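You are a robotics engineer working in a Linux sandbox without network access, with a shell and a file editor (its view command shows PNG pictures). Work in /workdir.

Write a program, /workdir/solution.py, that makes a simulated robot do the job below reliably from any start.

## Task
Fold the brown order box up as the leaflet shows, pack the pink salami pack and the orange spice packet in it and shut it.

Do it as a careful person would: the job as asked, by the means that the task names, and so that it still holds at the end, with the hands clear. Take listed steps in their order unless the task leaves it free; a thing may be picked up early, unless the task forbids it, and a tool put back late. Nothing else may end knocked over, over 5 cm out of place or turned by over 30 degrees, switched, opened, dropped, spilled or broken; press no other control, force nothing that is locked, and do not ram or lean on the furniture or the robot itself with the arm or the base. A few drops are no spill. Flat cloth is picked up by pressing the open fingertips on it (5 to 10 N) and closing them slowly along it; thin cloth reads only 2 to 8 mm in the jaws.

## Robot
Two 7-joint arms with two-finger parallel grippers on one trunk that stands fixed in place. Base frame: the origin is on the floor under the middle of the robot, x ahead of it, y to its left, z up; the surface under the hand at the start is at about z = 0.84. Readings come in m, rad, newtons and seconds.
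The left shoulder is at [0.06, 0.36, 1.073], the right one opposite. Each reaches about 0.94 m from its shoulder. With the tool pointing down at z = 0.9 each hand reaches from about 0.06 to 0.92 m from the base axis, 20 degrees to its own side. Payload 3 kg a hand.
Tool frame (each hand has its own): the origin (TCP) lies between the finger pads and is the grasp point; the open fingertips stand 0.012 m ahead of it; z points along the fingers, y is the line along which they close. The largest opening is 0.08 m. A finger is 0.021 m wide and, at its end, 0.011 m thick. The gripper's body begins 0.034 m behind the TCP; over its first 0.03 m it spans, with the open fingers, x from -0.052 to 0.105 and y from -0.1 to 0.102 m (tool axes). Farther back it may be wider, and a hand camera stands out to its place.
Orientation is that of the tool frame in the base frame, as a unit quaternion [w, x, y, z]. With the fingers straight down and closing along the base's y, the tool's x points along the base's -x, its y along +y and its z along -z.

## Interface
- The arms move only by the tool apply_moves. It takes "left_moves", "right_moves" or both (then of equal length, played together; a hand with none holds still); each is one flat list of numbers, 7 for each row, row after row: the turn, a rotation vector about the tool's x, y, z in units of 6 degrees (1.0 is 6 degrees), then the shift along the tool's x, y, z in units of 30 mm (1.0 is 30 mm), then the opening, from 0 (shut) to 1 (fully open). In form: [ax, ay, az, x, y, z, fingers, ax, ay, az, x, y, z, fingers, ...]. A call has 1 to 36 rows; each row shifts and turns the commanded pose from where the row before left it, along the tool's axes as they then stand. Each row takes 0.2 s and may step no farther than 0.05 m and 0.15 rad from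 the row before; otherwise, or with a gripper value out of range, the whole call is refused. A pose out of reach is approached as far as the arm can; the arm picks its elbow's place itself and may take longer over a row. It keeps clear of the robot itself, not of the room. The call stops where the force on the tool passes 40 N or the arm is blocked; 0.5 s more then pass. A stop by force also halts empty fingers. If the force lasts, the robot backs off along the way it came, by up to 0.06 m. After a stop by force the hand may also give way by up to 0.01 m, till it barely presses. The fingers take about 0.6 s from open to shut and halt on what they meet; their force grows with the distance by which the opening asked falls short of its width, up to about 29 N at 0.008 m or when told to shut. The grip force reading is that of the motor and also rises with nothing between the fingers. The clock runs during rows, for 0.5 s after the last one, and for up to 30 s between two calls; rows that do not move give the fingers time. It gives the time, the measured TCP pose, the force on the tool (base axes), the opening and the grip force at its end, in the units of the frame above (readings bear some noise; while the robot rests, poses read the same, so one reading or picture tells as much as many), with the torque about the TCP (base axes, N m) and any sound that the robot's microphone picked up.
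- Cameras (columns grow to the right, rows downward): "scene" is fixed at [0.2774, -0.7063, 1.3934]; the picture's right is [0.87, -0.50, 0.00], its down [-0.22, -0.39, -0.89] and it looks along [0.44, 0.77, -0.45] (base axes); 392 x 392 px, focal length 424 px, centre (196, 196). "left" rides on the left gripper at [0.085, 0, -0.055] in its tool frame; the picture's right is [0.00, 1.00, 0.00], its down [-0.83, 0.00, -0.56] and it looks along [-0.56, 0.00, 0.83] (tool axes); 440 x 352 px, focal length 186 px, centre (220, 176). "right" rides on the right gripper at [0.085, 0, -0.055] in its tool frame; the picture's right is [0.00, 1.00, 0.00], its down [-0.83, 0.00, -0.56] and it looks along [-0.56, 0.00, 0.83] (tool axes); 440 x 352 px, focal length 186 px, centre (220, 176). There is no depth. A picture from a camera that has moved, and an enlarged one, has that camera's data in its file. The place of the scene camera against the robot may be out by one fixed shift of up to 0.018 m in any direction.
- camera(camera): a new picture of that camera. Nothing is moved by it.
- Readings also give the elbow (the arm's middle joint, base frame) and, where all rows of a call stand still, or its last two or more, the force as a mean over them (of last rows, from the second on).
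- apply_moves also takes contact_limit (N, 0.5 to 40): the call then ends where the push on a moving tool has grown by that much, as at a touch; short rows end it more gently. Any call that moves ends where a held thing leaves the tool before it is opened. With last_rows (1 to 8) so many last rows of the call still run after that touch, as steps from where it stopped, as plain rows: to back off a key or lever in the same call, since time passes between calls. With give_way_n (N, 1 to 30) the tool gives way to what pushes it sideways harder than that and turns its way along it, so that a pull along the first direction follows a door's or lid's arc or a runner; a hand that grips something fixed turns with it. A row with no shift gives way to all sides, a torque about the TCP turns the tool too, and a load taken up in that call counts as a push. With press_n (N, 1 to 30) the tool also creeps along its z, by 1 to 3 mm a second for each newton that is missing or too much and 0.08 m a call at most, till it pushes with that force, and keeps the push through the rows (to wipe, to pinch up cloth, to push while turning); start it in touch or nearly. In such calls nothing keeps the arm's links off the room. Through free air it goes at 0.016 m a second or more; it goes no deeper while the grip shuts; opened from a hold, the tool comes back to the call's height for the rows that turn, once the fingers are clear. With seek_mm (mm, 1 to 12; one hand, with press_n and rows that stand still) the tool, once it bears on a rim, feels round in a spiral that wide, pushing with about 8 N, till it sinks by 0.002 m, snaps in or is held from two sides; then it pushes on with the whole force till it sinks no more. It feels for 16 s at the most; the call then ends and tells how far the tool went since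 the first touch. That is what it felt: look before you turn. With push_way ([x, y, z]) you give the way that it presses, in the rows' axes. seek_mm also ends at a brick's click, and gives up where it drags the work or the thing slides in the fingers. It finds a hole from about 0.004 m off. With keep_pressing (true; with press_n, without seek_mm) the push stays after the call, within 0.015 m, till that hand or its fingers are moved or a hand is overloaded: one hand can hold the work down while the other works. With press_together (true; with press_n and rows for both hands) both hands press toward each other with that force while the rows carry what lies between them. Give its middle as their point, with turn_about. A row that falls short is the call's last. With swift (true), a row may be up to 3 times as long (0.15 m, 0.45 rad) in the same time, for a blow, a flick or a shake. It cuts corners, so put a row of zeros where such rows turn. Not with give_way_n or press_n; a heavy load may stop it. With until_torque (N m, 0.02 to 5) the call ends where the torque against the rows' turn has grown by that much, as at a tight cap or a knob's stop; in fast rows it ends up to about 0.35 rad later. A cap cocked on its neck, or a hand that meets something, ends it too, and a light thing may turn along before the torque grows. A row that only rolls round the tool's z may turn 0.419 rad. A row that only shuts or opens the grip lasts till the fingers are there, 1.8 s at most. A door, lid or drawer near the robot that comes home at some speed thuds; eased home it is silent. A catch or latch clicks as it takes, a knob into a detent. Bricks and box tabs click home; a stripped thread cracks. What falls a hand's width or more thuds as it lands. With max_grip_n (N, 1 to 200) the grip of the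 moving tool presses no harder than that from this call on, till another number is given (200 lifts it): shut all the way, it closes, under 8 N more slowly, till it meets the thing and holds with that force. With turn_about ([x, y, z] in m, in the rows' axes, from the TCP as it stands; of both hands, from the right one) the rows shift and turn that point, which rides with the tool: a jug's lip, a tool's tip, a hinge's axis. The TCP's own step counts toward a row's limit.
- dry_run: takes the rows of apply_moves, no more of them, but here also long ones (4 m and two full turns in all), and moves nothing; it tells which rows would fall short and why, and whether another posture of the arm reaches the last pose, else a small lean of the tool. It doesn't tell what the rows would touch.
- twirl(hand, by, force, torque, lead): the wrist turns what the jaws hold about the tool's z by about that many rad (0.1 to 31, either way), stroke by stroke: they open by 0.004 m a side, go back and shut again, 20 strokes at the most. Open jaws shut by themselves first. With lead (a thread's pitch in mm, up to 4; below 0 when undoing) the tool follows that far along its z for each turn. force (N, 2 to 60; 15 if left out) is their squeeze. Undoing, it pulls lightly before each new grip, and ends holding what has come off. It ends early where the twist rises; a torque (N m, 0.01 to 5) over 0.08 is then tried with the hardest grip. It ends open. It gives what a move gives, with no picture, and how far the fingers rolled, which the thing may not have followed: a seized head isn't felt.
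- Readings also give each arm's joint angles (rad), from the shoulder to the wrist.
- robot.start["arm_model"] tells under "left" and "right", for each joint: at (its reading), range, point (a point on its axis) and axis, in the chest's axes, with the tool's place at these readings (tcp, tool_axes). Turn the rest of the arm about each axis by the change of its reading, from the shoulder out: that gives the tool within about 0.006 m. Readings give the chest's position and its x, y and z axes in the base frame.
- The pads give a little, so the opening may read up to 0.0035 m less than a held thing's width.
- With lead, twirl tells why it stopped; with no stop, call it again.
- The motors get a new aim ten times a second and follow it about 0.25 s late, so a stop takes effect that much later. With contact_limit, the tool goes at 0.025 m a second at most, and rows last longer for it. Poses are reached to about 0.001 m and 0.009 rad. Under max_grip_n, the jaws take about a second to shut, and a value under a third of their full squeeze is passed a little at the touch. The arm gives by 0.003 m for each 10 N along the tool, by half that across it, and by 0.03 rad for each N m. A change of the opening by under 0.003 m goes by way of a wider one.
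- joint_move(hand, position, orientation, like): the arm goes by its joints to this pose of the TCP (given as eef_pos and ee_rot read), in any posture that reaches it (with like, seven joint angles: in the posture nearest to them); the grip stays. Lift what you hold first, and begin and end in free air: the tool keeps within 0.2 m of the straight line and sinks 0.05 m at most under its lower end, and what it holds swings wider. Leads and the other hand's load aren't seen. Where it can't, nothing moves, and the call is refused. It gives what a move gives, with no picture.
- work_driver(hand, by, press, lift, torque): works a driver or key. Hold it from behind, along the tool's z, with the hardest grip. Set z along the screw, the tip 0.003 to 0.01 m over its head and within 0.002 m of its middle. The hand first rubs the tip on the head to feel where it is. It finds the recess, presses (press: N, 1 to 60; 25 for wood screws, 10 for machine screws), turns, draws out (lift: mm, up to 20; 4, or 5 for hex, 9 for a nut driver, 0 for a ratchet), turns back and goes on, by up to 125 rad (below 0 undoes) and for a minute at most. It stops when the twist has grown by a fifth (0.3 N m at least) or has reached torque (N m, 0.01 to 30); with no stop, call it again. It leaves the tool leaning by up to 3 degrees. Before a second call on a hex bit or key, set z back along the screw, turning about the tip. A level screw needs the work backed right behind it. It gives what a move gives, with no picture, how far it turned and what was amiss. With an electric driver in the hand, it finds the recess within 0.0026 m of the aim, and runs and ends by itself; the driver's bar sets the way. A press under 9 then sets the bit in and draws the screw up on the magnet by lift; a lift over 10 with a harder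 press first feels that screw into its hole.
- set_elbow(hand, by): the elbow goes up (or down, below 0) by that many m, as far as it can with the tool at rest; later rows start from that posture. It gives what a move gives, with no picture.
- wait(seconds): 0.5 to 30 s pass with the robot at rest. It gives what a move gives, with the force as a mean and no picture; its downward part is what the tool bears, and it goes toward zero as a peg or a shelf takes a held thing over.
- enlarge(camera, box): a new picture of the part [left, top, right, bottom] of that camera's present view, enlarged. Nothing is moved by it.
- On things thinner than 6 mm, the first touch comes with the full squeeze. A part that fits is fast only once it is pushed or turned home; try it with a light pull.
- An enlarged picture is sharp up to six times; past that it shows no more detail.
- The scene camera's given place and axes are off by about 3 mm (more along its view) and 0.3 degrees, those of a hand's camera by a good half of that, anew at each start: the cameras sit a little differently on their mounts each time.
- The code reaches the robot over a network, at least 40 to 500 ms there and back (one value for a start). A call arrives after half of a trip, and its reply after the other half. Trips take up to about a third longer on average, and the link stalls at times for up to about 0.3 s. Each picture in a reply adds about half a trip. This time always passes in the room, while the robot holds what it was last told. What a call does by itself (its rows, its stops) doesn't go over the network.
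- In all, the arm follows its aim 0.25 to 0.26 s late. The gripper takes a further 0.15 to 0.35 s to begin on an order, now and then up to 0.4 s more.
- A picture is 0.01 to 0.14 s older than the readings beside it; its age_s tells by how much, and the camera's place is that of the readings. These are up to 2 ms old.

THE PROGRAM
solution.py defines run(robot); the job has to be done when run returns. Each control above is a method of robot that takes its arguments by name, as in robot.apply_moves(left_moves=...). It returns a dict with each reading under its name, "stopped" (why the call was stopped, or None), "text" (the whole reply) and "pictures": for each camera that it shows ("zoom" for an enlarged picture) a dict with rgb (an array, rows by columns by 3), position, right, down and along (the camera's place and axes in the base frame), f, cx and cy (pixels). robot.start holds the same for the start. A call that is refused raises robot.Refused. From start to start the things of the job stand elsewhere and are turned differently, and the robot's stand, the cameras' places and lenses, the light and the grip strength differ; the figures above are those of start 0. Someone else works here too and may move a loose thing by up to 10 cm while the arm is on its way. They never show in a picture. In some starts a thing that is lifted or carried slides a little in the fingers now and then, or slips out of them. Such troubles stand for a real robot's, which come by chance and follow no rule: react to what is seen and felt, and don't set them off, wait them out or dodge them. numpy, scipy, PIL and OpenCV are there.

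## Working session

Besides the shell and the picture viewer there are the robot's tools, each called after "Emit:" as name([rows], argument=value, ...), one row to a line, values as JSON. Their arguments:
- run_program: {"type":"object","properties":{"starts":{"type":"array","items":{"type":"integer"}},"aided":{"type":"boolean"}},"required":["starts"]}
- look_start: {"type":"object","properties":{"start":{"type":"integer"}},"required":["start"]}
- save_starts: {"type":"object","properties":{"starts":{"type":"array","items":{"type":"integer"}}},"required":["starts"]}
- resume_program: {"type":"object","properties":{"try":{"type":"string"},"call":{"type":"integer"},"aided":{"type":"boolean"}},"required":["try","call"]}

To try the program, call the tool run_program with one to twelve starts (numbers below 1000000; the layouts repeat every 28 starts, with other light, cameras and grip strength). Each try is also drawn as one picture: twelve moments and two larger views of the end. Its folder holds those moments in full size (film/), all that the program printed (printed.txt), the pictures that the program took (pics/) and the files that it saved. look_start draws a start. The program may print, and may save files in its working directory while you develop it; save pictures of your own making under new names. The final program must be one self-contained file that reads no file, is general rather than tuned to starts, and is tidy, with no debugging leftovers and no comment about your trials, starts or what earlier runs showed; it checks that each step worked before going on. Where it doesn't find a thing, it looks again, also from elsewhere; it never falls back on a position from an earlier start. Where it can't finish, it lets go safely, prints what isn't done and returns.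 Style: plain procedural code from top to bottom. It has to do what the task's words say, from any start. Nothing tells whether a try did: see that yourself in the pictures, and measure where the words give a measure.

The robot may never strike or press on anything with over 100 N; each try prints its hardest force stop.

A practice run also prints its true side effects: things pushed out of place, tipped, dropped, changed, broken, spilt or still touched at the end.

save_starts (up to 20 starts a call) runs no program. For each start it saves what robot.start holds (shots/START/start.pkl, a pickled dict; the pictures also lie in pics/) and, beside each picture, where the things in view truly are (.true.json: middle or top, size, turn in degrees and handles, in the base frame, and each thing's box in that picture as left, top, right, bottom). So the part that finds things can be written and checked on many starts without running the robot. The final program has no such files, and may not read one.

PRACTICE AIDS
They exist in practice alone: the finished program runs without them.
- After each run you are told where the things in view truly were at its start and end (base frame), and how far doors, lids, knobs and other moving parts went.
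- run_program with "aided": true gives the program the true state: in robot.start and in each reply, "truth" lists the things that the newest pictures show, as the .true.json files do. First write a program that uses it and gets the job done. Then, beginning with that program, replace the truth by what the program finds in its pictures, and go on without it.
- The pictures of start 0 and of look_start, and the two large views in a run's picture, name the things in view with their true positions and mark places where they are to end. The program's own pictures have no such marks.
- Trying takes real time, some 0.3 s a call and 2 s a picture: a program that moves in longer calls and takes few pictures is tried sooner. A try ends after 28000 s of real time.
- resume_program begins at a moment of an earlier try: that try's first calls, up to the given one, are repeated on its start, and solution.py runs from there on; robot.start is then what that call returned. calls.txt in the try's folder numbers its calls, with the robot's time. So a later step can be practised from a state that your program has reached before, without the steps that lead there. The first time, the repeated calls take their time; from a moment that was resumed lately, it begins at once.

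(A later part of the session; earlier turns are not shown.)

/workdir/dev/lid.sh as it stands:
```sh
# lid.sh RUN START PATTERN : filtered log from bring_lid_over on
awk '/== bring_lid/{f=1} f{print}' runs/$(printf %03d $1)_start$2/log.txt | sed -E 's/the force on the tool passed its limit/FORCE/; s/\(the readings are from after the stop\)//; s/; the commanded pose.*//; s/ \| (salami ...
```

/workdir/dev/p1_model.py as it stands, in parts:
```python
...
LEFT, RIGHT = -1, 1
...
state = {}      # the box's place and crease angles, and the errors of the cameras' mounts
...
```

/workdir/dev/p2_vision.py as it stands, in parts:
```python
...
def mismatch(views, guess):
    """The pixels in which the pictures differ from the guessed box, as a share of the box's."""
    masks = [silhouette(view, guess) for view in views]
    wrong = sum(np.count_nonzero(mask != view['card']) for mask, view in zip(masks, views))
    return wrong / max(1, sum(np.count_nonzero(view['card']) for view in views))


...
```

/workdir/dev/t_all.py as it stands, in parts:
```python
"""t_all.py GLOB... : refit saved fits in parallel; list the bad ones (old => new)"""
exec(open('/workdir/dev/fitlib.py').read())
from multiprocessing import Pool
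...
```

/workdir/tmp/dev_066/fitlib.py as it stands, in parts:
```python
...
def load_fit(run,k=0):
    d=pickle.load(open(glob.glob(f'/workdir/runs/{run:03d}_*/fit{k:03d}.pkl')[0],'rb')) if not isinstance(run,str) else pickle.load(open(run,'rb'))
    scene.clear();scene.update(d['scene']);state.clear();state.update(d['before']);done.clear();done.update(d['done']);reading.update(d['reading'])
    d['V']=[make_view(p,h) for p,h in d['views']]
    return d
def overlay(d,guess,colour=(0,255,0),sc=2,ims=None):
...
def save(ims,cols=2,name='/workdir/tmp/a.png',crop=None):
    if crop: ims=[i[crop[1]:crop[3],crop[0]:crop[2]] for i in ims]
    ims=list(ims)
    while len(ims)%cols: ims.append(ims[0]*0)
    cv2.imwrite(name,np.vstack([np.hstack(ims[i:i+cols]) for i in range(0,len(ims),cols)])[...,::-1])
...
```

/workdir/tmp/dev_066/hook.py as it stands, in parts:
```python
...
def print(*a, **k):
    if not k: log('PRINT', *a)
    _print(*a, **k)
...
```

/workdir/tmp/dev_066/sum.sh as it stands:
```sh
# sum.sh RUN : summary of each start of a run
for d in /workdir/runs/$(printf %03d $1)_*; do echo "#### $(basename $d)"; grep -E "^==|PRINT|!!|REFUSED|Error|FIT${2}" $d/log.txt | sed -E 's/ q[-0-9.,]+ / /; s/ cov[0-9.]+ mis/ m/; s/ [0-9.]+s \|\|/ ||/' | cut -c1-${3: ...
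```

View /workdir/tmp/a.png

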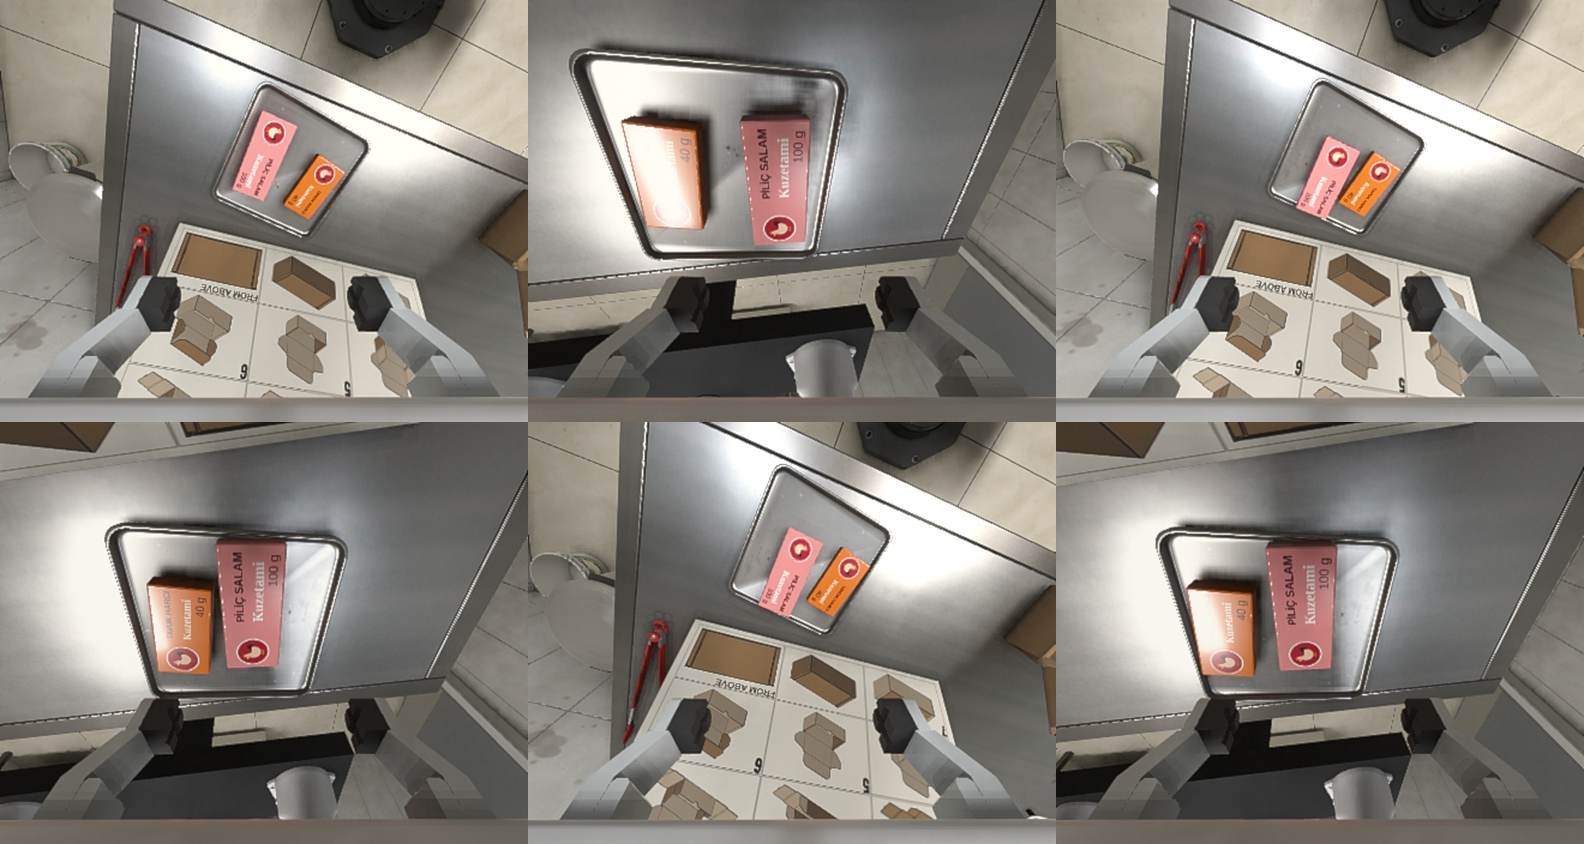

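```bash
cd /workdir; cat > tmp/t1.py <<'E'
exec(open('/workdir/dev/fitlib.py').read())
ims=[]
for f in ['runs/067_start3/fit025.pkl','runs/067_start3/fit026.pkl','runs/067_start25/fit028.pkl','runs/067_start25/fit029.pkl']:
    d=load_fit(f); state.update(d['after'])
    for v in d['V']:
        print(f,v['hand'],' '.join(f"{a}:{mismatch([v],{**state,('wing',LEFT):a}):.3f}" for a in range(0,120,10)))
    if 'start3' in f:
        ims+=overlay(d,state,sc=2)
        if len(d['V'])==1: ims.append(cv2.resize(d['V'][0]['card']*255,None,fx=2,fy=2)[...,None].repeat(3,2))
save(ims,2,crop=(150,0,750,450))
E
python3 tmp/t1.py
```

```text
runs/067_start3/fit025.pkl -1 0:0.258 10:0.244 20:0.223 30:0.203 40:0.181 50:0.157 60:0.155 70:0.155 80:0.155 90:0.155 100:0.156 110:0.156
runs/067_start3/fit026.pkl -1 0:0.222 10:0.207 20:0.191 30:0.168 40:0.147 50:0.124 60:0.121 70:0.121 80:0.121 90:0.121 100:0.121 110:0.122
runs/067_start3/fit026.pkl 1 0:0.223 10:0.221 20:0.219 30:0.219 40:0.218 50:0.219 60:0.220 70:0.220 80:0.217 90:0.213 100:0.209 110:0.212
runs/067_start25/fit028.pkl -1 0:0.249 10:0.236 20:0.219 30:0.197 40:0.180 50:0.165 60:0.163 70:0.163 80:0.163 90:0.163 100:0.163 110:0.163
runs/067_start25/fit029.pkl -1 0:0.216 10:0.201 20:0.186 30:0.167 40:0.151 50:0.138 60:0.136 70:0.136 80:0.137 90:0.137 100:0.137 110:0.137
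runs/067_start25/fit029.pkl 1 0:0.175 10:0.172 20:0.169 30:0.170 40:0.170 50:0.172 60:0.173 70:0.172 80:0.169 90:0.165 100:0.161 110:0.165
```

View /workdir/tmp/a.png

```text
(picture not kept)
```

```bash
cd /workdir; echo "### 15"; awk '/== build_left_side/{f=1} f' runs/067_start15/log.txt | sed -E 's/ q[-0-9.,]+ / /; s/ cov[0-9.]+ mis/ m/' | cut -c1-200 | head -42
```

```text
### 15
== build_left_side call 414 t=512.9 real 1251s
 415 hold_front_wall:992 R 70,-53,81.9 F0,-0,1 w32.5 | FW=84 BW=84 L=-51 TF=-2 LFE=-13 RIW=86 | box -1,-1,-0
 417 hold_front_wall:993 R 50,-49,40.8 F0,0,-0 w32.5 | FW=84 BW=84 L=-51 LFE=-13 RIW=86 | box -1,-1,-0
 419 pinch:542 R 50,-49,41.1 F-0,0,0 w2.4 | FW=84 BW=84 L=-51 LFE=-13 RIW=86 | box -1,1,-0
 421 hold_front_wall:995 R 50,-47,42.8 F-0,-0,2 w2.5 | FW=86 BW=84 L=-51 LFE=-13 RIW=86 | box -1,1,-0 tilt 1
 423 bear_down:532 R 50,-47,40.7 F1,-2,10 w2.5 | FW=88 BW=84 L=-51 LFE=-13 | box -1,1,-0
 425 go_near:570 L -177,20,347.8 F-1,0,0 w80.1 | FW=88 BW=84 L=-51 LFE=-12 | box -1,1,-0
 FIT16 l 619,193,-90.6 FW=88 BW=84 L=-50 LFE=-13 m0.13 1.4s || err 0.7,-0.7,0.4 
 429 fold_back_ear:1020 L -180,90,74.6 F-0,0,1 w80.1 | FW=88 BW=84 | box -1,-1,-0
 431 fold_back_ear:1021 L -170,100,36.4 F1,-0,0 w80.1 | FW=88 BW=84 | box -1,-1,-0
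 433 fold_back_ear:1022 L -165,24,38.2 F-1,1,0 w79.9 | FW=88 BW=84 LFE=-12 LBE=50 | box -1,-0,-0
 435 fold_back_ear:1024 L -95,31,36.6 F-1,-1,0 w63.9 | FW=88 BW=84 LFE=-12 LBE=162 | box -0,1,-0
 437 fold_back_ear:1025 L -132,8,36.7 F0,0,1 w64.0 | FW=88 BW=84 LFE=-12 LBE=87 | box -0,0,-0
 439 fold_back_ear:1026 L -151,2,95.9 F0,1,0 w64.0 | FW=88 BW=84 LFE=-12 LBE=84 | box -1,-0,-0
 441 fold_front_ear:1034 L -139,-71,35.8 F0,-0,0 w47.5 | FW=88 BW=84 LFE=-12 LBE=84 | box -1,-0,-0
 443 fold_front_ear:1035 L -103,-28,34.1 F-31,-1,-1 w41.5 | FW=89 BW=84 LFE=90 LBE=84 | box 28,8,-4
 445 fold_front_ear:1036 L -130,-26,35.6 F-0,1,-0 w47.6 | FW=90 BW=84 LFE=69 LBE=84 | box 14,1,-1 tilt 2
 447 fold_front_ear:1037 L -168,-23,69.3 F0,0,1 w47.7 | FW=90 BW=84 LFE=48 LBE=84 | box 13,-0,-0 tilt 2
 449 go_near:570 L -177,20,347.3 F-0,-1,-0 w79.8 | FW=90 BW=84 L=-50 LFE=48 LBE=84 | box 12,-0,-0 tilt 2
 FIT17 l 620,180,-90.4 FW=88 BW=84 L=-45 TF=-4 LFE=86 LBE=80 m0.14 1.5s || err 1.6,-0.9,0.6 L+5 LFE+38 LBE-4
 453 lift_side:1048 L -237,-24,59.5 F-0,0,-0 w3.6 | FW=90 BW=84 L=-50 LFE=48 LBE=84 | box -1,-2,-1 tilt 2
 455 lift_side:1049 L -237,-23,6.5 F0,0,-0 w3.6 | FW=89 BW=84 L=-50 LFE=48 LBE=84 | box -1,-2,-1 tilt 2
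 457 lift_side:1050 L -236,-24,2.9 F-1,1,0 w3.6 | FW=89 BW=84 L=-50 LFE=48 LBE=84 | box -1,-2,-1 tilt 2
 459 lift_side:1050 L -237,-24,2.0 F1,-0,-0 w3.6 | FW=89 BW=84 L=-50 LFE=48 LBE=84 | box -1,-2,-1 tilt 2
 461 lift_side:1050 L -238,-23,1.4 F0,0,0 w3.6 | FW=89 BW=84 L=-50 LFE=48 LBE=84 | box -1,-2,-1 tilt 2
 463 lift_edge:840 L -228,-24,1.5 F-3,0,0 w2.8 | FW=89 BW=84 L=-50 LFE=48 LBE=84 | box -0,-2,-1 tilt 2
 465 lift_edge:840 L -228,-24,1.2 F-6,1,0 w2.8 | FW=89 BW=84 L=-50 LFE=48 LBE=84 | box -0,-2,-1 tilt 2
 467 lift_edge:843 L -226,-24,19.6 F-4,0,0 w2.8 | FW=89 BW=84 L=-50 LFE=48 LBE=84 LOW=2 LWT=6 LIW=6 | box 0,-2,-1 tilt 1
 469 lift_edge:843 L -218,-23,40.3 F-5,-0,1 w2.8 | FW=89 BW=84 L=-50 LFE=48 LBE=84 LOW=5 LWT=14 LIW=14 | box 0,-1,-1 tilt 1
 471 lift_edge:843 L -203,-24,53.3 F-3,-1,1 w3.3 | FW=89 BW=84 L=-50 LFE=48 LBE=84 LOW=1 LWT=37 LIW=16 | box 0,-1,-1 tilt 1
 473 lift_side:1052 L -218,-23,33.4 F-7,0,3 w2.5 | FW=89 BW=84 L=-50 LFE=48 LBE=84 LWT=22 LIW=9 | box 0,-1,-1 tilt 1
 475 lift_side:1053 L -231,-23,31.5 F-0,-1,0 w3.7 | FW=89 BW=84 L=-50 LFE=48 LBE=84 LWT=15 LIW=4 | box 0,-2,-1 tilt 1
 477 raise_side:1061 L -176,-22,19.9 F-0,-0,-0 w79.7 | FW=89 BW=84 LFE=48 LBE=84 LWT=15 LIW=4 | box -0,-1,-1 tilt 1
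 479 raise_side:1063 L -64,-22,119.7 F-0,0,0 w40.0 | FW=89 BW=84 L=-50 LFE=48 LBE=84 | box -1,-1,-1 tilt 1
 481 raise_side:1065 L -26,-22,80.8 F-0,-0,0 w36.1 | FW=89 BW=84 L=-50 LFE=48 LBE=84 LWT=17 | box -1,-1,-1 tilt 1
 483 raise_side:1066 L -140,-22,108.3 F0,0,0 w39.8 | FW=89 BW=84 LFE=48 LBE=84 LWT=17 LIW=2 | box -1,-1,-1 tilt 1
 485 go_near:570 L -176,20,347.6 F-0,0,0 w80.1 | FW=89 BW=84 L=-50 LFE=48 LBE=84 | box -1,-1,-1 tilt 1
 FIT18 l 620,180,-90.6 FW=88 BW=84 L=-46 TF=-4 LFE=85 LBE=80 LOW=-8 LWT=20 m0.13 1.6s || err 1.3,-0.5,0.4 L+4 LOW-8
PRINT build_left_side: the side wall did not come up
 489 ease_off:538 L -176,20,346.9 F0,0,-0 w80.1 | FW=89 BW=84 L=-50 LFE=48 LBE=84 | box -1,-1,-1 tilt 1
 491 let_go:1486 L -176,20,346.9 F-0,-0,0 w80.1 | FW=89 BW=84 L=-50 LFE=48 LBE=84 | box -1,-1,-1 tilt 1
 493 let_go:1490 L -196,21,393.3 F-0,-0,1 w80.1 | FW=89 BW=84 L=-50 LFE=48 LBE=84 | box -1,-1,-1 tilt 1
```

```bash
cd /workdir; echo "### 18"; awk '/== build_left_side/{f=1} f' runs/067_start18/log.txt | sed -E 's/ q[-0-9.,]+ / /; s/ cov[0-9.]+ mis/ m/' | cut -c1-180 | head -52; echo "### 10"; awk '/== build_right_side/{f=1} f' runs/067_start10/log.txt | sed -E 's/ q[-0-9.,]+ / /; s/ cov[0-9.]+ mis/ m/' | cut -c1-180 | head -72
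```

```text
### 18
== build_left_side call 430 t=709.3 real 1521s
 431 hold_front_wall:992 R 72,-46,80.4 F-0,1,-0 w31.8 | FW=87 BW=84 L=-54 TF=-2 LFE=-18 RW=-1 RWT=94 RIW=85 | box -0,-0,0
 433 hold_front_wall:993 R 49,-50,42.6 F0,-0,-0 w31.8 | FW=87 BW=84 L=-54 LFE=-18 RW=-1 RWT=94 RIW=85 | box -0,-0,0
 435 pinch:542 R 49,-50,42.6 F-0,0,-0 w2.7 | FW=87 BW=84 L=-54 LFE=-18 RW=-1 RWT=94 RIW=85 | box -1,-1,0
 437 hold_front_wall:995 R 51,-48,42.7 F-2,-0,3 w2.7 | FW=88 BW=84 L=-54 LFE=-18 RW=-1 RIW=85 | box 2,0,0
 439 bear_down:532 R 51,-48,42.5 F0,-2,11 w2.7 | FW=88 BW=84 L=-54 LFE=-18 RW=-1 RIW=85 | box 2,1,0
 441 go_near:570 L -175,20,347.7 F1,-0,-0 w80.3 | FW=88 BW=84 L=-54 LFE=-18 RW=-1 RIW=85 | box 2,1,0
 FIT17 l 585,181,-90.1 FW=88 BW=84 L=-52 TF=-2 LFE=-15 m0.13 1.3s || err 0.4,1.4,-0.1 LFE+3
 445 fold_back_ear:1020 L -180,90,73.2 F0,0,0 w80.3 | FW=88 BW=84 RW=-1 RIW=85 | box 2,-0,0
 447 fold_back_ear:1021 L -168,102,37.1 F-0,0,0 w80.3 | FW=88 BW=84 RW=-1 RIW=85 | box 2,-0,0
 449 fold_back_ear:1022 L -162,23,39.3 F-2,1,-0 w80.0 | FW=88 BW=84 LFE=-18 LBE=50 RIW=85 | box 2,-0,0
 451 fold_back_ear:1024 L -94,30,37.1 F-1,-1,-0 w63.8 | FW=88 BW=84 LFE=-18 LBE=160 RIW=85 | box 3,1,-1
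 453 fold_back_ear:1025 L -130,7,37.9 F1,0,-0 w63.9 | FW=88 BW=84 LFE=-18 LBE=86 RIW=85 | box 2,1,0
 455 fold_back_ear:1026 L -150,3,96.1 F0,-1,0 w63.9 | FW=88 BW=84 LFE=-18 LBE=86 RIW=85 | box 2,0,0
 457 fold_front_ear:1034 L -142,-67,48.3 F-2,-2,23 w47.1 | FW=88 BW=84 LFE=-12 LBE=86 RW=-1 RIW=85 | box 2,0,0 tilt 1
 459 fold_front_ear:1035 L -93,-27,35.8 F-1,0,0 w47.9 | FW=90 BW=84 LFE=164 LBE=86 RIW=85 | box 2,-1,0 tilt 2
 461 fold_front_ear:1036 L -131,-27,35.6 F1,1,-1 w48.0 | FW=90 BW=84 LFE=90 LBE=86 RIW=85 | box 2,-1,0 tilt 2
 463 fold_front_ear:1037 L -169,-24,70.2 F0,-0,-1 w48.0 | FW=90 BW=84 LFE=90 LBE=86 RIW=85 | box 2,-1,0 tilt 2
 465 go_near:570 L -177,23,347.6 F1,1,0 w79.9 | FW=90 BW=84 L=-53 LFE=90 LBE=86 RW=-1 RIW=86 | box 1,-1,0 tilt 2
 FIT18 l 585,179,-90.1 FW=89 BW=83 L=-49 TF=-4 LFE=85 LBE=80 m0.11 2.0s || err 0.3,-0.6,-0.1 L+4 LFE-5 LBE-6
 469 lift_side:1048 L -236,-23,59.4 F1,1,-0 w3.4 | FW=90 BW=84 L=-53 RW=-1 RIW=86 | box -1,-0,0 tilt 2
 471 lift_side:1049 L -236,-22,5.4 F-0,-0,-0 w3.4 | FW=90 BW=84 L=-53 RW=-1 RIW=86 | box -1,-0,0 tilt 2
 473 lift_side:1050 L -238,-24,2.8 F-0,-0,-0 w3.4 | FW=90 BW=84 L=-53 RW=-1 RIW=86 | box -1,-0,0 tilt 2
 475 lift_side:1050 L -236,-25,2.3 F0,0,0 w3.4 | FW=90 BW=84 L=-53 RW=-1 RIW=86 | box -1,-0,0 tilt 2
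 477 lift_side:1050 L -238,-24,1.4 F-1,-0,-0 w3.4 | FW=90 BW=84 L=-53 RW=-1 RIW=86 | box -0,-0,0 tilt 2
 479 lift_edge:840 L -227,-24,0.9 F-2,0,0 w2.3 | FW=90 BW=84 LBE=86 RW=-1 RIW=86 | box 0,-0,0 tilt 2
 481 lift_edge:840 L -227,-24,1.5 F-6,1,0 w2.3 | FW=90 BW=84 LBE=86 LOW=1 RW=-1 RIW=86 | box 0,-0,0 tilt 2
 483 lift_edge:843 L -224,-24,20.0 F-5,0,0 w2.7 | FW=90 BW=84 LBE=86 LOW=3 LWT=7 LIW=6 RW=-1 RIW=86 | box 1,0,0 tilt 1
 485 lift_edge:843 L -216,-23,40.3 F-4,1,1 w2.7 | FW=89 BW=84 LBE=86 LOW=6 LWT=14 LIW=14 RW=-1 RIW=86 | box 1,1,0 tilt 1
 487 lift_edge:843 L -202,-23,54.1 F-2,0,1 w3.1 | FW=89 BW=84 LBE=86 LOW=2 LWT=38 LIW=15 RW=-1 RIW=86 | box 1,1,0 tilt 1
 489 lift_side:1052 L -217,-23,32.6 F-5,1,2 w2.4 | FW=89 BW=84 LBE=86 LWT=25 LIW=6 RW=-1 RIW=86 | box 1,1,0 tilt 1
 491 lift_side:1053 L -230,-24,31.4 F-1,-0,-0 w3.2 | FW=89 BW=84 L=-53 LWT=16 RW=-1 RIW=86 | box 1,1,0 tilt 1
 493 raise_side:1061 L -177,-21,19.6 F-0,-0,0 w79.7 | FW=89 BW=84 LBE=86 LWT=16 RW=-1 RIW=86 | box 0,1,0 tilt 1
 495 raise_side:1063 L -65,-21,118.2 F-1,-0,-0 w40.6 | FW=88 BW=84 LOW=75 LWT=31 LIW=8 RIW=86 | box 0,1,0
 497 raise_side:1065 L -27,-22,79.6 F-1,1,1 w36.3 | FW=88 BW=84 L=-53 LOW=90 LWT=80 LIW=10 RIW=86 | box 0,1,0
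 499 raise_side:1066 L -141,-22,104.2 F-0,-0,-0 w40.6 | FW=88 BW=84 LBE=86 LOW=47 LWT=41 LIW=2 RIW=86 | box 0,1,0
 501 go_near:570 L -177,19,349.9 F-0,0,0 w79.9 | FW=88 BW=84 L=-53 LBE=86 LOW=47 LWT=41 RW=-1 RIW=86 | box 0,0,0
 FIT19 l 587,182,-90.3 FW=87 BW=85 L=-52 TF=-4 LFE=85 LBE=80 LOW=46 LWT=46 m0.14 1.4s || err 2.1,3.0,-0.3 LWT+6
 505 roll_side:1079 L -224,-13,96.8 F-1,1,0 w64.0 | FW=88 BW=84 L=-53 LOW=47 LWT=41 LIW=2 RW=-1 RIW=86 | box -0,0,0
 507 roll_side:1080 L -92,-10,54.5 F0,0,2 w64.0 | FW=88 BW=84 LOW=88 LWT=95 LIW=18 RIW=86 | box -0,0,0
 509 roll_side:1081 L -74,-12,49.5 F-1,2,4 w32.3 | FW=88 BW=84 LBE=95 LOW=90 LWT=94 LIW=27 RIW=86 | box -1,0,0
 511 roll_side:1082 L -78,-11,25.5 F-1,1,4 w24.6 | FW=88 BW=84 LOW=90 LWT=95 LIW=64 RIW=86 | box -0,0,0
 513 roll_side:1083 L -82,-11,24.8 F1,-1,3 w15.7 | FW=88 BW=84 LOW=90 LWT=75 LIW=95 RIW=86 | box -1,0,0
 515 roll_side:1084 L -82,-11,24.8 F-0,-1,3 w15.2 | FW=88 BW=84 LOW=90 LWT=74 LIW=96 RIW=86 | box -1,0,0
 517 click_home:1091 L -83,-11,24.8 F-2,0,3 w14.7 | FW=88 BW=84 LOW=90 LWT=73 LIW=99 RIW=86 | box -1,0,0
 519 click_home:1094 L -83,-10,19.9 F-2,-1,9 w15.4 | FW=88 BW=84 LOW=90 LWT=73 LIW=99 RIW=86 | box -1,0,0
 521 click_home:1094 L -82,-10,18.1 F-3,-4,18 w15.7 | FW=88 BW=84 LOW=90 LWT=73 LIW=99 RIW=86 | box -1,0,0
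 523 click_home:1094 L -83,-10,16.7 F-3,-7,29 w15.8 | FW=87 BW=84 LOW=90 LWT=73 LIW=99 RIW=86 | box -1,0,0
 525 click_home:1094 L -83,-10,16.2 F-3,-6,29 w15.7 | FW=87 BW=84 LOW=90 LWT=73 LIW=99 RIW=86 | box -1,0,0
PRINT build_left_side: the side wall's tab did not click home
 527 ease_off:538 R 48,-48,40.4 F0,2,3 w2.7 | FW=87 BW=84 LOW=90 LWT=73 LIW=99 RIW=86 | box -1,0,0
 529 let_go:1486 R 48,-48,39.6 F0,1,1 w18.6 | FW=87 BW=84 LOW=90 LWT=73 LIW=99 RIW=86 | box -1,-0,0
### 10
== build_right_side call 293 t=461.9 real 865s
 294 hold_front_wall:992 L -82,-50,80.8 F-1,0,1 w32.4 | FW=86 BW=69 L=4 LFE=-17 LBE=-1 RFE=-17 | box -1,-1,-1
 296 hold_front_wall:993 L -58,-52,39.5 F-1,-0,1 w32.4 | FW=86 BW=69 L=4 LFE=-17 LBE=-1 RFE=-17 RBE=-1 | box -2,-0,-1
 298 pinch:542 L -58,-52,39.5 F-0,0,0 w2.8 | FW=86 BW=68 L=4 LFE=-17 LBE=-1 RFE=-17 RBE=-1 | box -2,-3,0
 300 hold_front_wall:995 L -56,-47,42.5 F0,1,0 w2.8 | FW=86 BW=68 L=4 LFE=-17 LBE=-1 RFE=-17 RBE=-1 | box 0,1,0 tilt 2
 302 bear_down:532 L -56,-47,39.6 F-1,-2,11 w2.8 | FW=88 BW=68 L=4 LFE=-17 LBE=-1 RFE=-17 RBE=-1 | box 0,1,0
 304 go_near:570 R 178,20,348.6 F-0,0,0 w80.2 | FW=88 BW=68 L=4 LFE=-17 LBE=-1 RFE=-17 RBE=-1 | box 0,1,0
 FIT15 r 619,127,-92.1 FW=88 BW=67 L=6 LFE=-13 RFE=-17 m0.19 1.2s || err 0.5,-1.0,-0.1 LFE+4
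 308 fold_back_ear:1020 R 184,97,71.6 F0,-0,0 w80.2 | FW=88 BW=68 LFE=-17 LBE=-1 RBE=-1 RWT=1 | box -1,-1,0
 310 fold_back_ear:1021 R 169,113,34.9 F0,0,1 w80.2 | FW=88 BW=65 LFE=-17 LBE=-1 RBE=-1 RWT=1 | box -1,-0,0
 312 fold_back_ear:1022 R 166,37,46.8 F2,0,-0 w79.5 | FW=88 BW=72 LFE=-17 LBE=-1 RFE=-17 RBE=44 RWT=1 | box -1,0,0
 314 fold_back_ear:1024 R 94,44,32.9 F1,-2,1 w64.3 | FW=88 BW=59 LFE=-17 LBE=-1 RFE=-17 RBE=158 RWT=1 | box -3,1,0
 316 fold_back_ear:1025 R 131,21,37.5 F1,-0,-0 w64.5 | FW=87 BW=59 LFE=-17 LBE=-1 RFE=-17 RBE=86 RWT=1 | box -2,1,0
 318 fold_back_ear:1026 R 153,8,92.0 F-0,-1,1 w64.5 | FW=87 BW=59 LFE=-17 LBE=-1 RFE=-17 RBE=84 RWT=1 | box -2,1,0
 320 fold_front_ear:1034 R 141,-72,36.7 F0,-0,1 w48.2 | FW=88 BW=59 LFE=-17 LBE=-1 RFE=-17 RBE=84 RWT=1 | box -2,1,0
 322 fold_front_ear:1035 R 89,-28,36.5 F0,0,1 w48.5 | FW=87 BW=59 LFE=-17 LBE=-1 RFE=166 RBE=84 RWT=1 | box -2,1,0
 324 fold_front_ear:1036 R 130,-25,37.5 F-1,-0,-1 w48.5 | FW=87 BW=59 LFE=-17 LBE=-1 RFE=91 RBE=84 RWT=1 | box -2,1,-1
 326 fold_front_ear:1037 R 169,-22,68.6 F-0,-0,-1 w48.3 | FW=87 BW=59 LFE=-17 LBE=-1 RFE=90 RBE=84 RWT=1 | box -2,1,-1
 328 go_near:570 R 174,22,349.9 F-1,-1,-0 w80.1 | FW=87 BW=59 L=4 LFE=-17 LBE=-1 RFE=90 RBE=84 | box -2,1,-1
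 FIT16 r 621,127,-92.4 FW=87 BW=58 L=5 LFE=-13 RFE=87 RBE=80 m0.19 1.3s || err 0.8,-1.9,0.6 LFE+4 RBE-4
 332 lift_side:1048 R 237,-28,60.2 F1,0,0 w4.2 | FW=87 BW=59 LFE=-17 LBE=-1 RWT=1 | box -2,-1,-1
 334 lift_side:1049 R 236,-24,7.6 F0,-1,1 w4.2 | FW=87 BW=59 LFE=-17 LBE=-1 RWT=1 | box -2,-1,-1
 336 lift_side:1050 R 238,-23,2.8 F-0,-0,-0 w4.2 | FW=87 BW=59 LFE=-17 LBE=-1 RWT=1 | box -2,-1,-1
 338 lift_side:1050 R 237,-23,1.3 F-1,-0,0 w4.2 | FW=87 BW=59 LFE=-17 LBE=-1 RWT=1 | box -2,-1,-1
 340 lift_edge:840 R 226,-23,1.3 F3,0,0 w2.8 | FW=87 BW=59 LFE=-17 LBE=-1 RWT=1 | box -2,-0,0
 342 lift_edge:840 R 226,-23,1.2 F6,0,0 w2.8 | FW=88 BW=59 LFE=-17 LBE=-1 | box -2,-1,0
 344 lift_edge:843 R 223,-23,20.0 F5,-0,0 w3.1 | FW=87 BW=59 LFE=-17 LBE=-1 RBE=84 ROW=3 RWT=6 RIW=6 | box -2,-1,0
 346 lift_edge:843 R 215,-23,40.8 F6,-0,2 w3.1 | FW=87 BW=59 LFE=-17 LBE=-1 RBE=84 ROW=5 RWT=16 RIW=15 | box -2,-0,0
 348 lift_edge:843 R 201,-23,54.2 F3,1,1 w4.0 | FW=87 BW=59 LFE=-17 LBE=-1 RBE=84 ROW=2 RWT=38 RIW=15 | box -2,-0,0
 350 lift_side:1052 R 216,-23,33.6 F5,2,2 w2.8 | FW=87 BW=59 LFE=-17 LBE=-1 RBE=84 RWT=25 RIW=6 | box -2,-1,0
 352 lift_side:1053 R 229,-23,31.7 F-0,-0,-0 w4.1 | FW=87 BW=59 LFE=-17 LBE=-1 RWT=16 | box -2,-1,-1
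 354 raise_side:1061 R 175,-22,20.3 F-0,1,-1 w80.1 | FW=88 BW=59 LFE=-17 LBE=-1 RBE=84 RWT=16 | box -2,-1,-1
 356 raise_side:1063 R 66,-23,119.9 F1,-1,0 w39.7 | FW=88 BW=59 LFE=-17 LBE=-1 RBE=84 ROW=73 RWT=31 RIW=8 | box -2,-0,0
 358 raise_side:1065 R 26,-22,80.0 F1,-0,1 w35.7 | FW=87 BW=59 L=4 LFE=-17 LBE=-1 ROW=90 RWT=78 RIW=10 | box -2,-1,0
 360 raise_side:1066 R 141,-24,106.9 F-0,-0,0 w39.6 | FW=87 BW=59 LFE=-17 LBE=-1 RBE=84 ROW=46 RWT=39 RIW=2 | box -2,-1,0
 362 go_near:570 R 174,20,348.6 F-0,0,-0 w79.8 | FW=87 BW=59 L=4 LFE=-17 LBE=-1 RBE=84 ROW=46 | box -2,-1,0
 FIT17 r 621,127,-92.3 FW=86 BW=59 L=4 LFE=-13 RFE=85 RBE=80 ROW=46 RWT=27 m0.23 1.6s || err 1.3,-1.5,-0.3 LFE+4
 366 hold_back_wall_upright:1146 R 131,-4,124.2 F-1,0,1 w79.8 | FW=87 BW=59 LFE=-17 RBE=84 ROW=46 RWT=39 RIW=2 | box -2,-1,0
 368 hold_back_wall_upright:1147 R 129,-7,80.1 F1,0,0 w79.8 | FW=87 BW=59 LFE=-17 RBE=84 ROW=46 RWT=39 RIW=2 | box -2,-1,0
 370 pinch:542 R 129,-7,80.1 F-0,0,0 w2.4 | FW=87 BW=59 LFE=-17 RBE=84 ROW=48 RWT=40 RIW=2 | box -1,-1,0
 372 ease_off:538 L -57,-50,38.5 F-1,2,4 w2.8 | FW=87 BW=59 LFE=-17 RBE=84 ROW=48 RWT=40 RIW=2 | box -1,-1,0
 374 release:1002 L -56,-50,37.4 F-0,-0,1 w48.3 | FW=86 BW=59 LFE=-17 RBE=84 ROW=48 RWT=40 RIW=2 | box -1,-1,0
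 376 release:1003 L -90,-55,89.3 F-1,1,-1 w48.3 | FW=86 LFE=-17 RBE=84 ROW=48 RWT=40 RIW=2 | box -1,-1,0
 378 go_near:570 L -176,23,345.7 F-0,-0,0 w79.9 | FW=86 BW=59 L=4 LFE=-17 RBE=84 ROW=48 RWT=41 RIW=2 | box -1,-1,0
 380 hold_back_wall_upright:1155 L -41,140,171.2 F-1,-1,0 w47.8 | FW=86 BW=59 L=4 RBE=84 ROW=48 RWT=41 RIW=2 | box -1,-1,0
 382 hold_back_wall_upright:1156 L -41,14,194.6 F0,1,0 w48.1 | FW=86 BW=89 L=5 RBE=84 ROW=48 RWT=41 RIW=2 | box -1,-2,0
 384 hold_back_wall_upright:1157 L -41,33,184.8 F0,0,0 w24.2 | FW=86 BW=87 L=6 RBE=84 ROW=48 RWT=41 RIW=2 | box -0,-2,0
 386 pinch:542 L -41,33,184.7 F0,-0,0 w2.5 | FW=86 BW=89 L=6 TF=4 RBE=84 ROW=48 RWT=41 RIW=2 | box -1,-1,0
 388 bear_down:532 L -40,34,184.4 F0,-0,5 w2.5 | FW=86 BW=88 L=7 TF=4 RBE=84 ROW=48 RWT=41 RIW=2 | box -1,-1,0
 390 ease_off:538 R 129,-7,80.0 F-0,1,-0 w2.4 | FW=86 BW=88 L=7 TF=4 RBE=84 ROW=48 RWT=41 RIW=2 | box -1,-1,0
 392 release:1002 R 129,-7,80.1 F-0,0,-0 w79.7 | FW=86 BW=88 L=7 TF=4 RBE=84 ROW=46 RWT=39 RIW=2 | box -1,-0,-1
 394 release:1003 R 128,-14,137.2 F-0,-0,0 w79.7 | FW=86 BW=88 L=8 TF=4 RBE=84 ROW=46 RWT=39 RIW=2 | box -1,-0,-1
 396 go_near:570 R 177,20,351.2 F-0,-1,-0 w79.7 | FW=86 BW=88 L=8 TF=4 LFE=-17 RBE=84 RIW=2 | box -1,-1,-1
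 FIT18 r 622,127,-92.4 FW=86 BW=88 L=7 TF=5 LFE=-13 RFE=85 RBE=80 ROW=46 RWT=21 m0.33 1.3s || err 1.5,-1.2,0.6 LFE+4
 400 roll_side:1079 R 223,-14,93.3 F1,0,0 w63.7 | BW=88 L=8 TF=4 RBE=84 ROW=46 RWT=39 RIW=1 | box -1,-1,-1
 402 roll_side:1080 R 93,-12,55.1 F2,-0,4 w63.6 | FW=86 BW=88 L=8 TF=4 ROW=88 RWT=98 RIW=18 | box -1,-1,-1
 404 roll_side:1081 R 77,-11,51.0 F0,-0,4 w31.6 | FW=86 BW=88 L=8 TF=4 ROW=88 RWT=98 RIW=26 | box -0,-1,0
 406 roll_side:1082 R 79,-11,26.0 F-2,-0,3 w24.5 | FW=86 BW=88 L=8 TF=4 ROW=90 RWT=98 RIW=62 | box -0,-1,0
 408 roll_side:1083 R 83,-12,27.1 F-1,2,4 w15.1 | FW=86 BW=88 L=8 TF=4 ROW=90 RWT=74 RIW=96 | box 1,-2,0
 410 roll_side:1084 R 83,-12,27.1 F-2,1,4 w14.7 | FW=86 BW=88 L=8 TF=4 ROW=90 RWT=74 RIW=97 | box 1,-2,0
 412 click_home:1091 R 84,-11,26.9 F-1,-0,5 w13.9 | FW=86 BW=88 L=8 TF=4 ROW=90 RWT=73 RIW=100 | box 1,-2,0
 414 click_home:1094 R 84,-11,24.5 F-0,-1,10 w14.0 | FW=86 BW=88 L=8 TF=4 ROW=90 RWT=72 RIW=101 | box 1,-2,0
 416 click_home:1094 R 84,-11,23.2 F2,-3,19 w14.0 | FW=86 BW=88 L=8 TF=4 ROW=90 RWT=72 RIW=101 | box 1,-2,0
 418 click_home:1094 R 84,-11,21.9 F5,-6,29 w14.1 | FW=86 BW=88 L=8 TF=4 ROW=90 RWT=72 RIW=101 | box 1,-2,0
 420 click_home:1094 R 83,-11,21.7 F5,-5,29 w14.2 | FW=86 BW=88 L=8 TF=4 ROW=90 RWT=72 RIW=101 | box 1,-2,0
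PRINT build_right_side: the side wall's tab did not click home
 422 ease_off:538 L -39,31,184.0 F3,0,3 w2.5 | FW=86 BW=88 L=8 TF=3 ROW=90 RWT=72 RIW=101 | box 1,-2,0
 424 let_go:1486 L -40,31,183.3 F1,0,1 w18.6 | FW=86 BW=88 L=6 TF=2 ROW=90 RWT=72 RIW=101 | box 1,-2,0
 426 let_go:1490 L -199,17,227.5 F-0,1,0 w18.6 | FW=86 BW=79 L=5 TF=2 LFE=-17 ROW=90 RWT=72 RIW=101 | box 1,-2,0
 428 ease_off:538 R 84,-11,23.1 F-1,1,11 w14.5 | FW=86 BW=77 L=5 TF=1 LFE=-17 ROW=89 RWT=73 RIW=100 | box 1,-1,0 tilt 1
 430 let_go:1486 R 84,-12,24.4 F-0,0,2 w30.2 | FW=86 BW=77 L=5 TF=1 LFE=-17 ROW=89 RWT=73 RIW=100 | box 2,-1,0 tilt 1
 432 let_go:1490 R 200,-18,202.4 F-1,1,-0 w30.2 | L=5 TF=1 LFE=-17 ROW=89 RWT=73 RIW=100 | box 2,-0,-1
```

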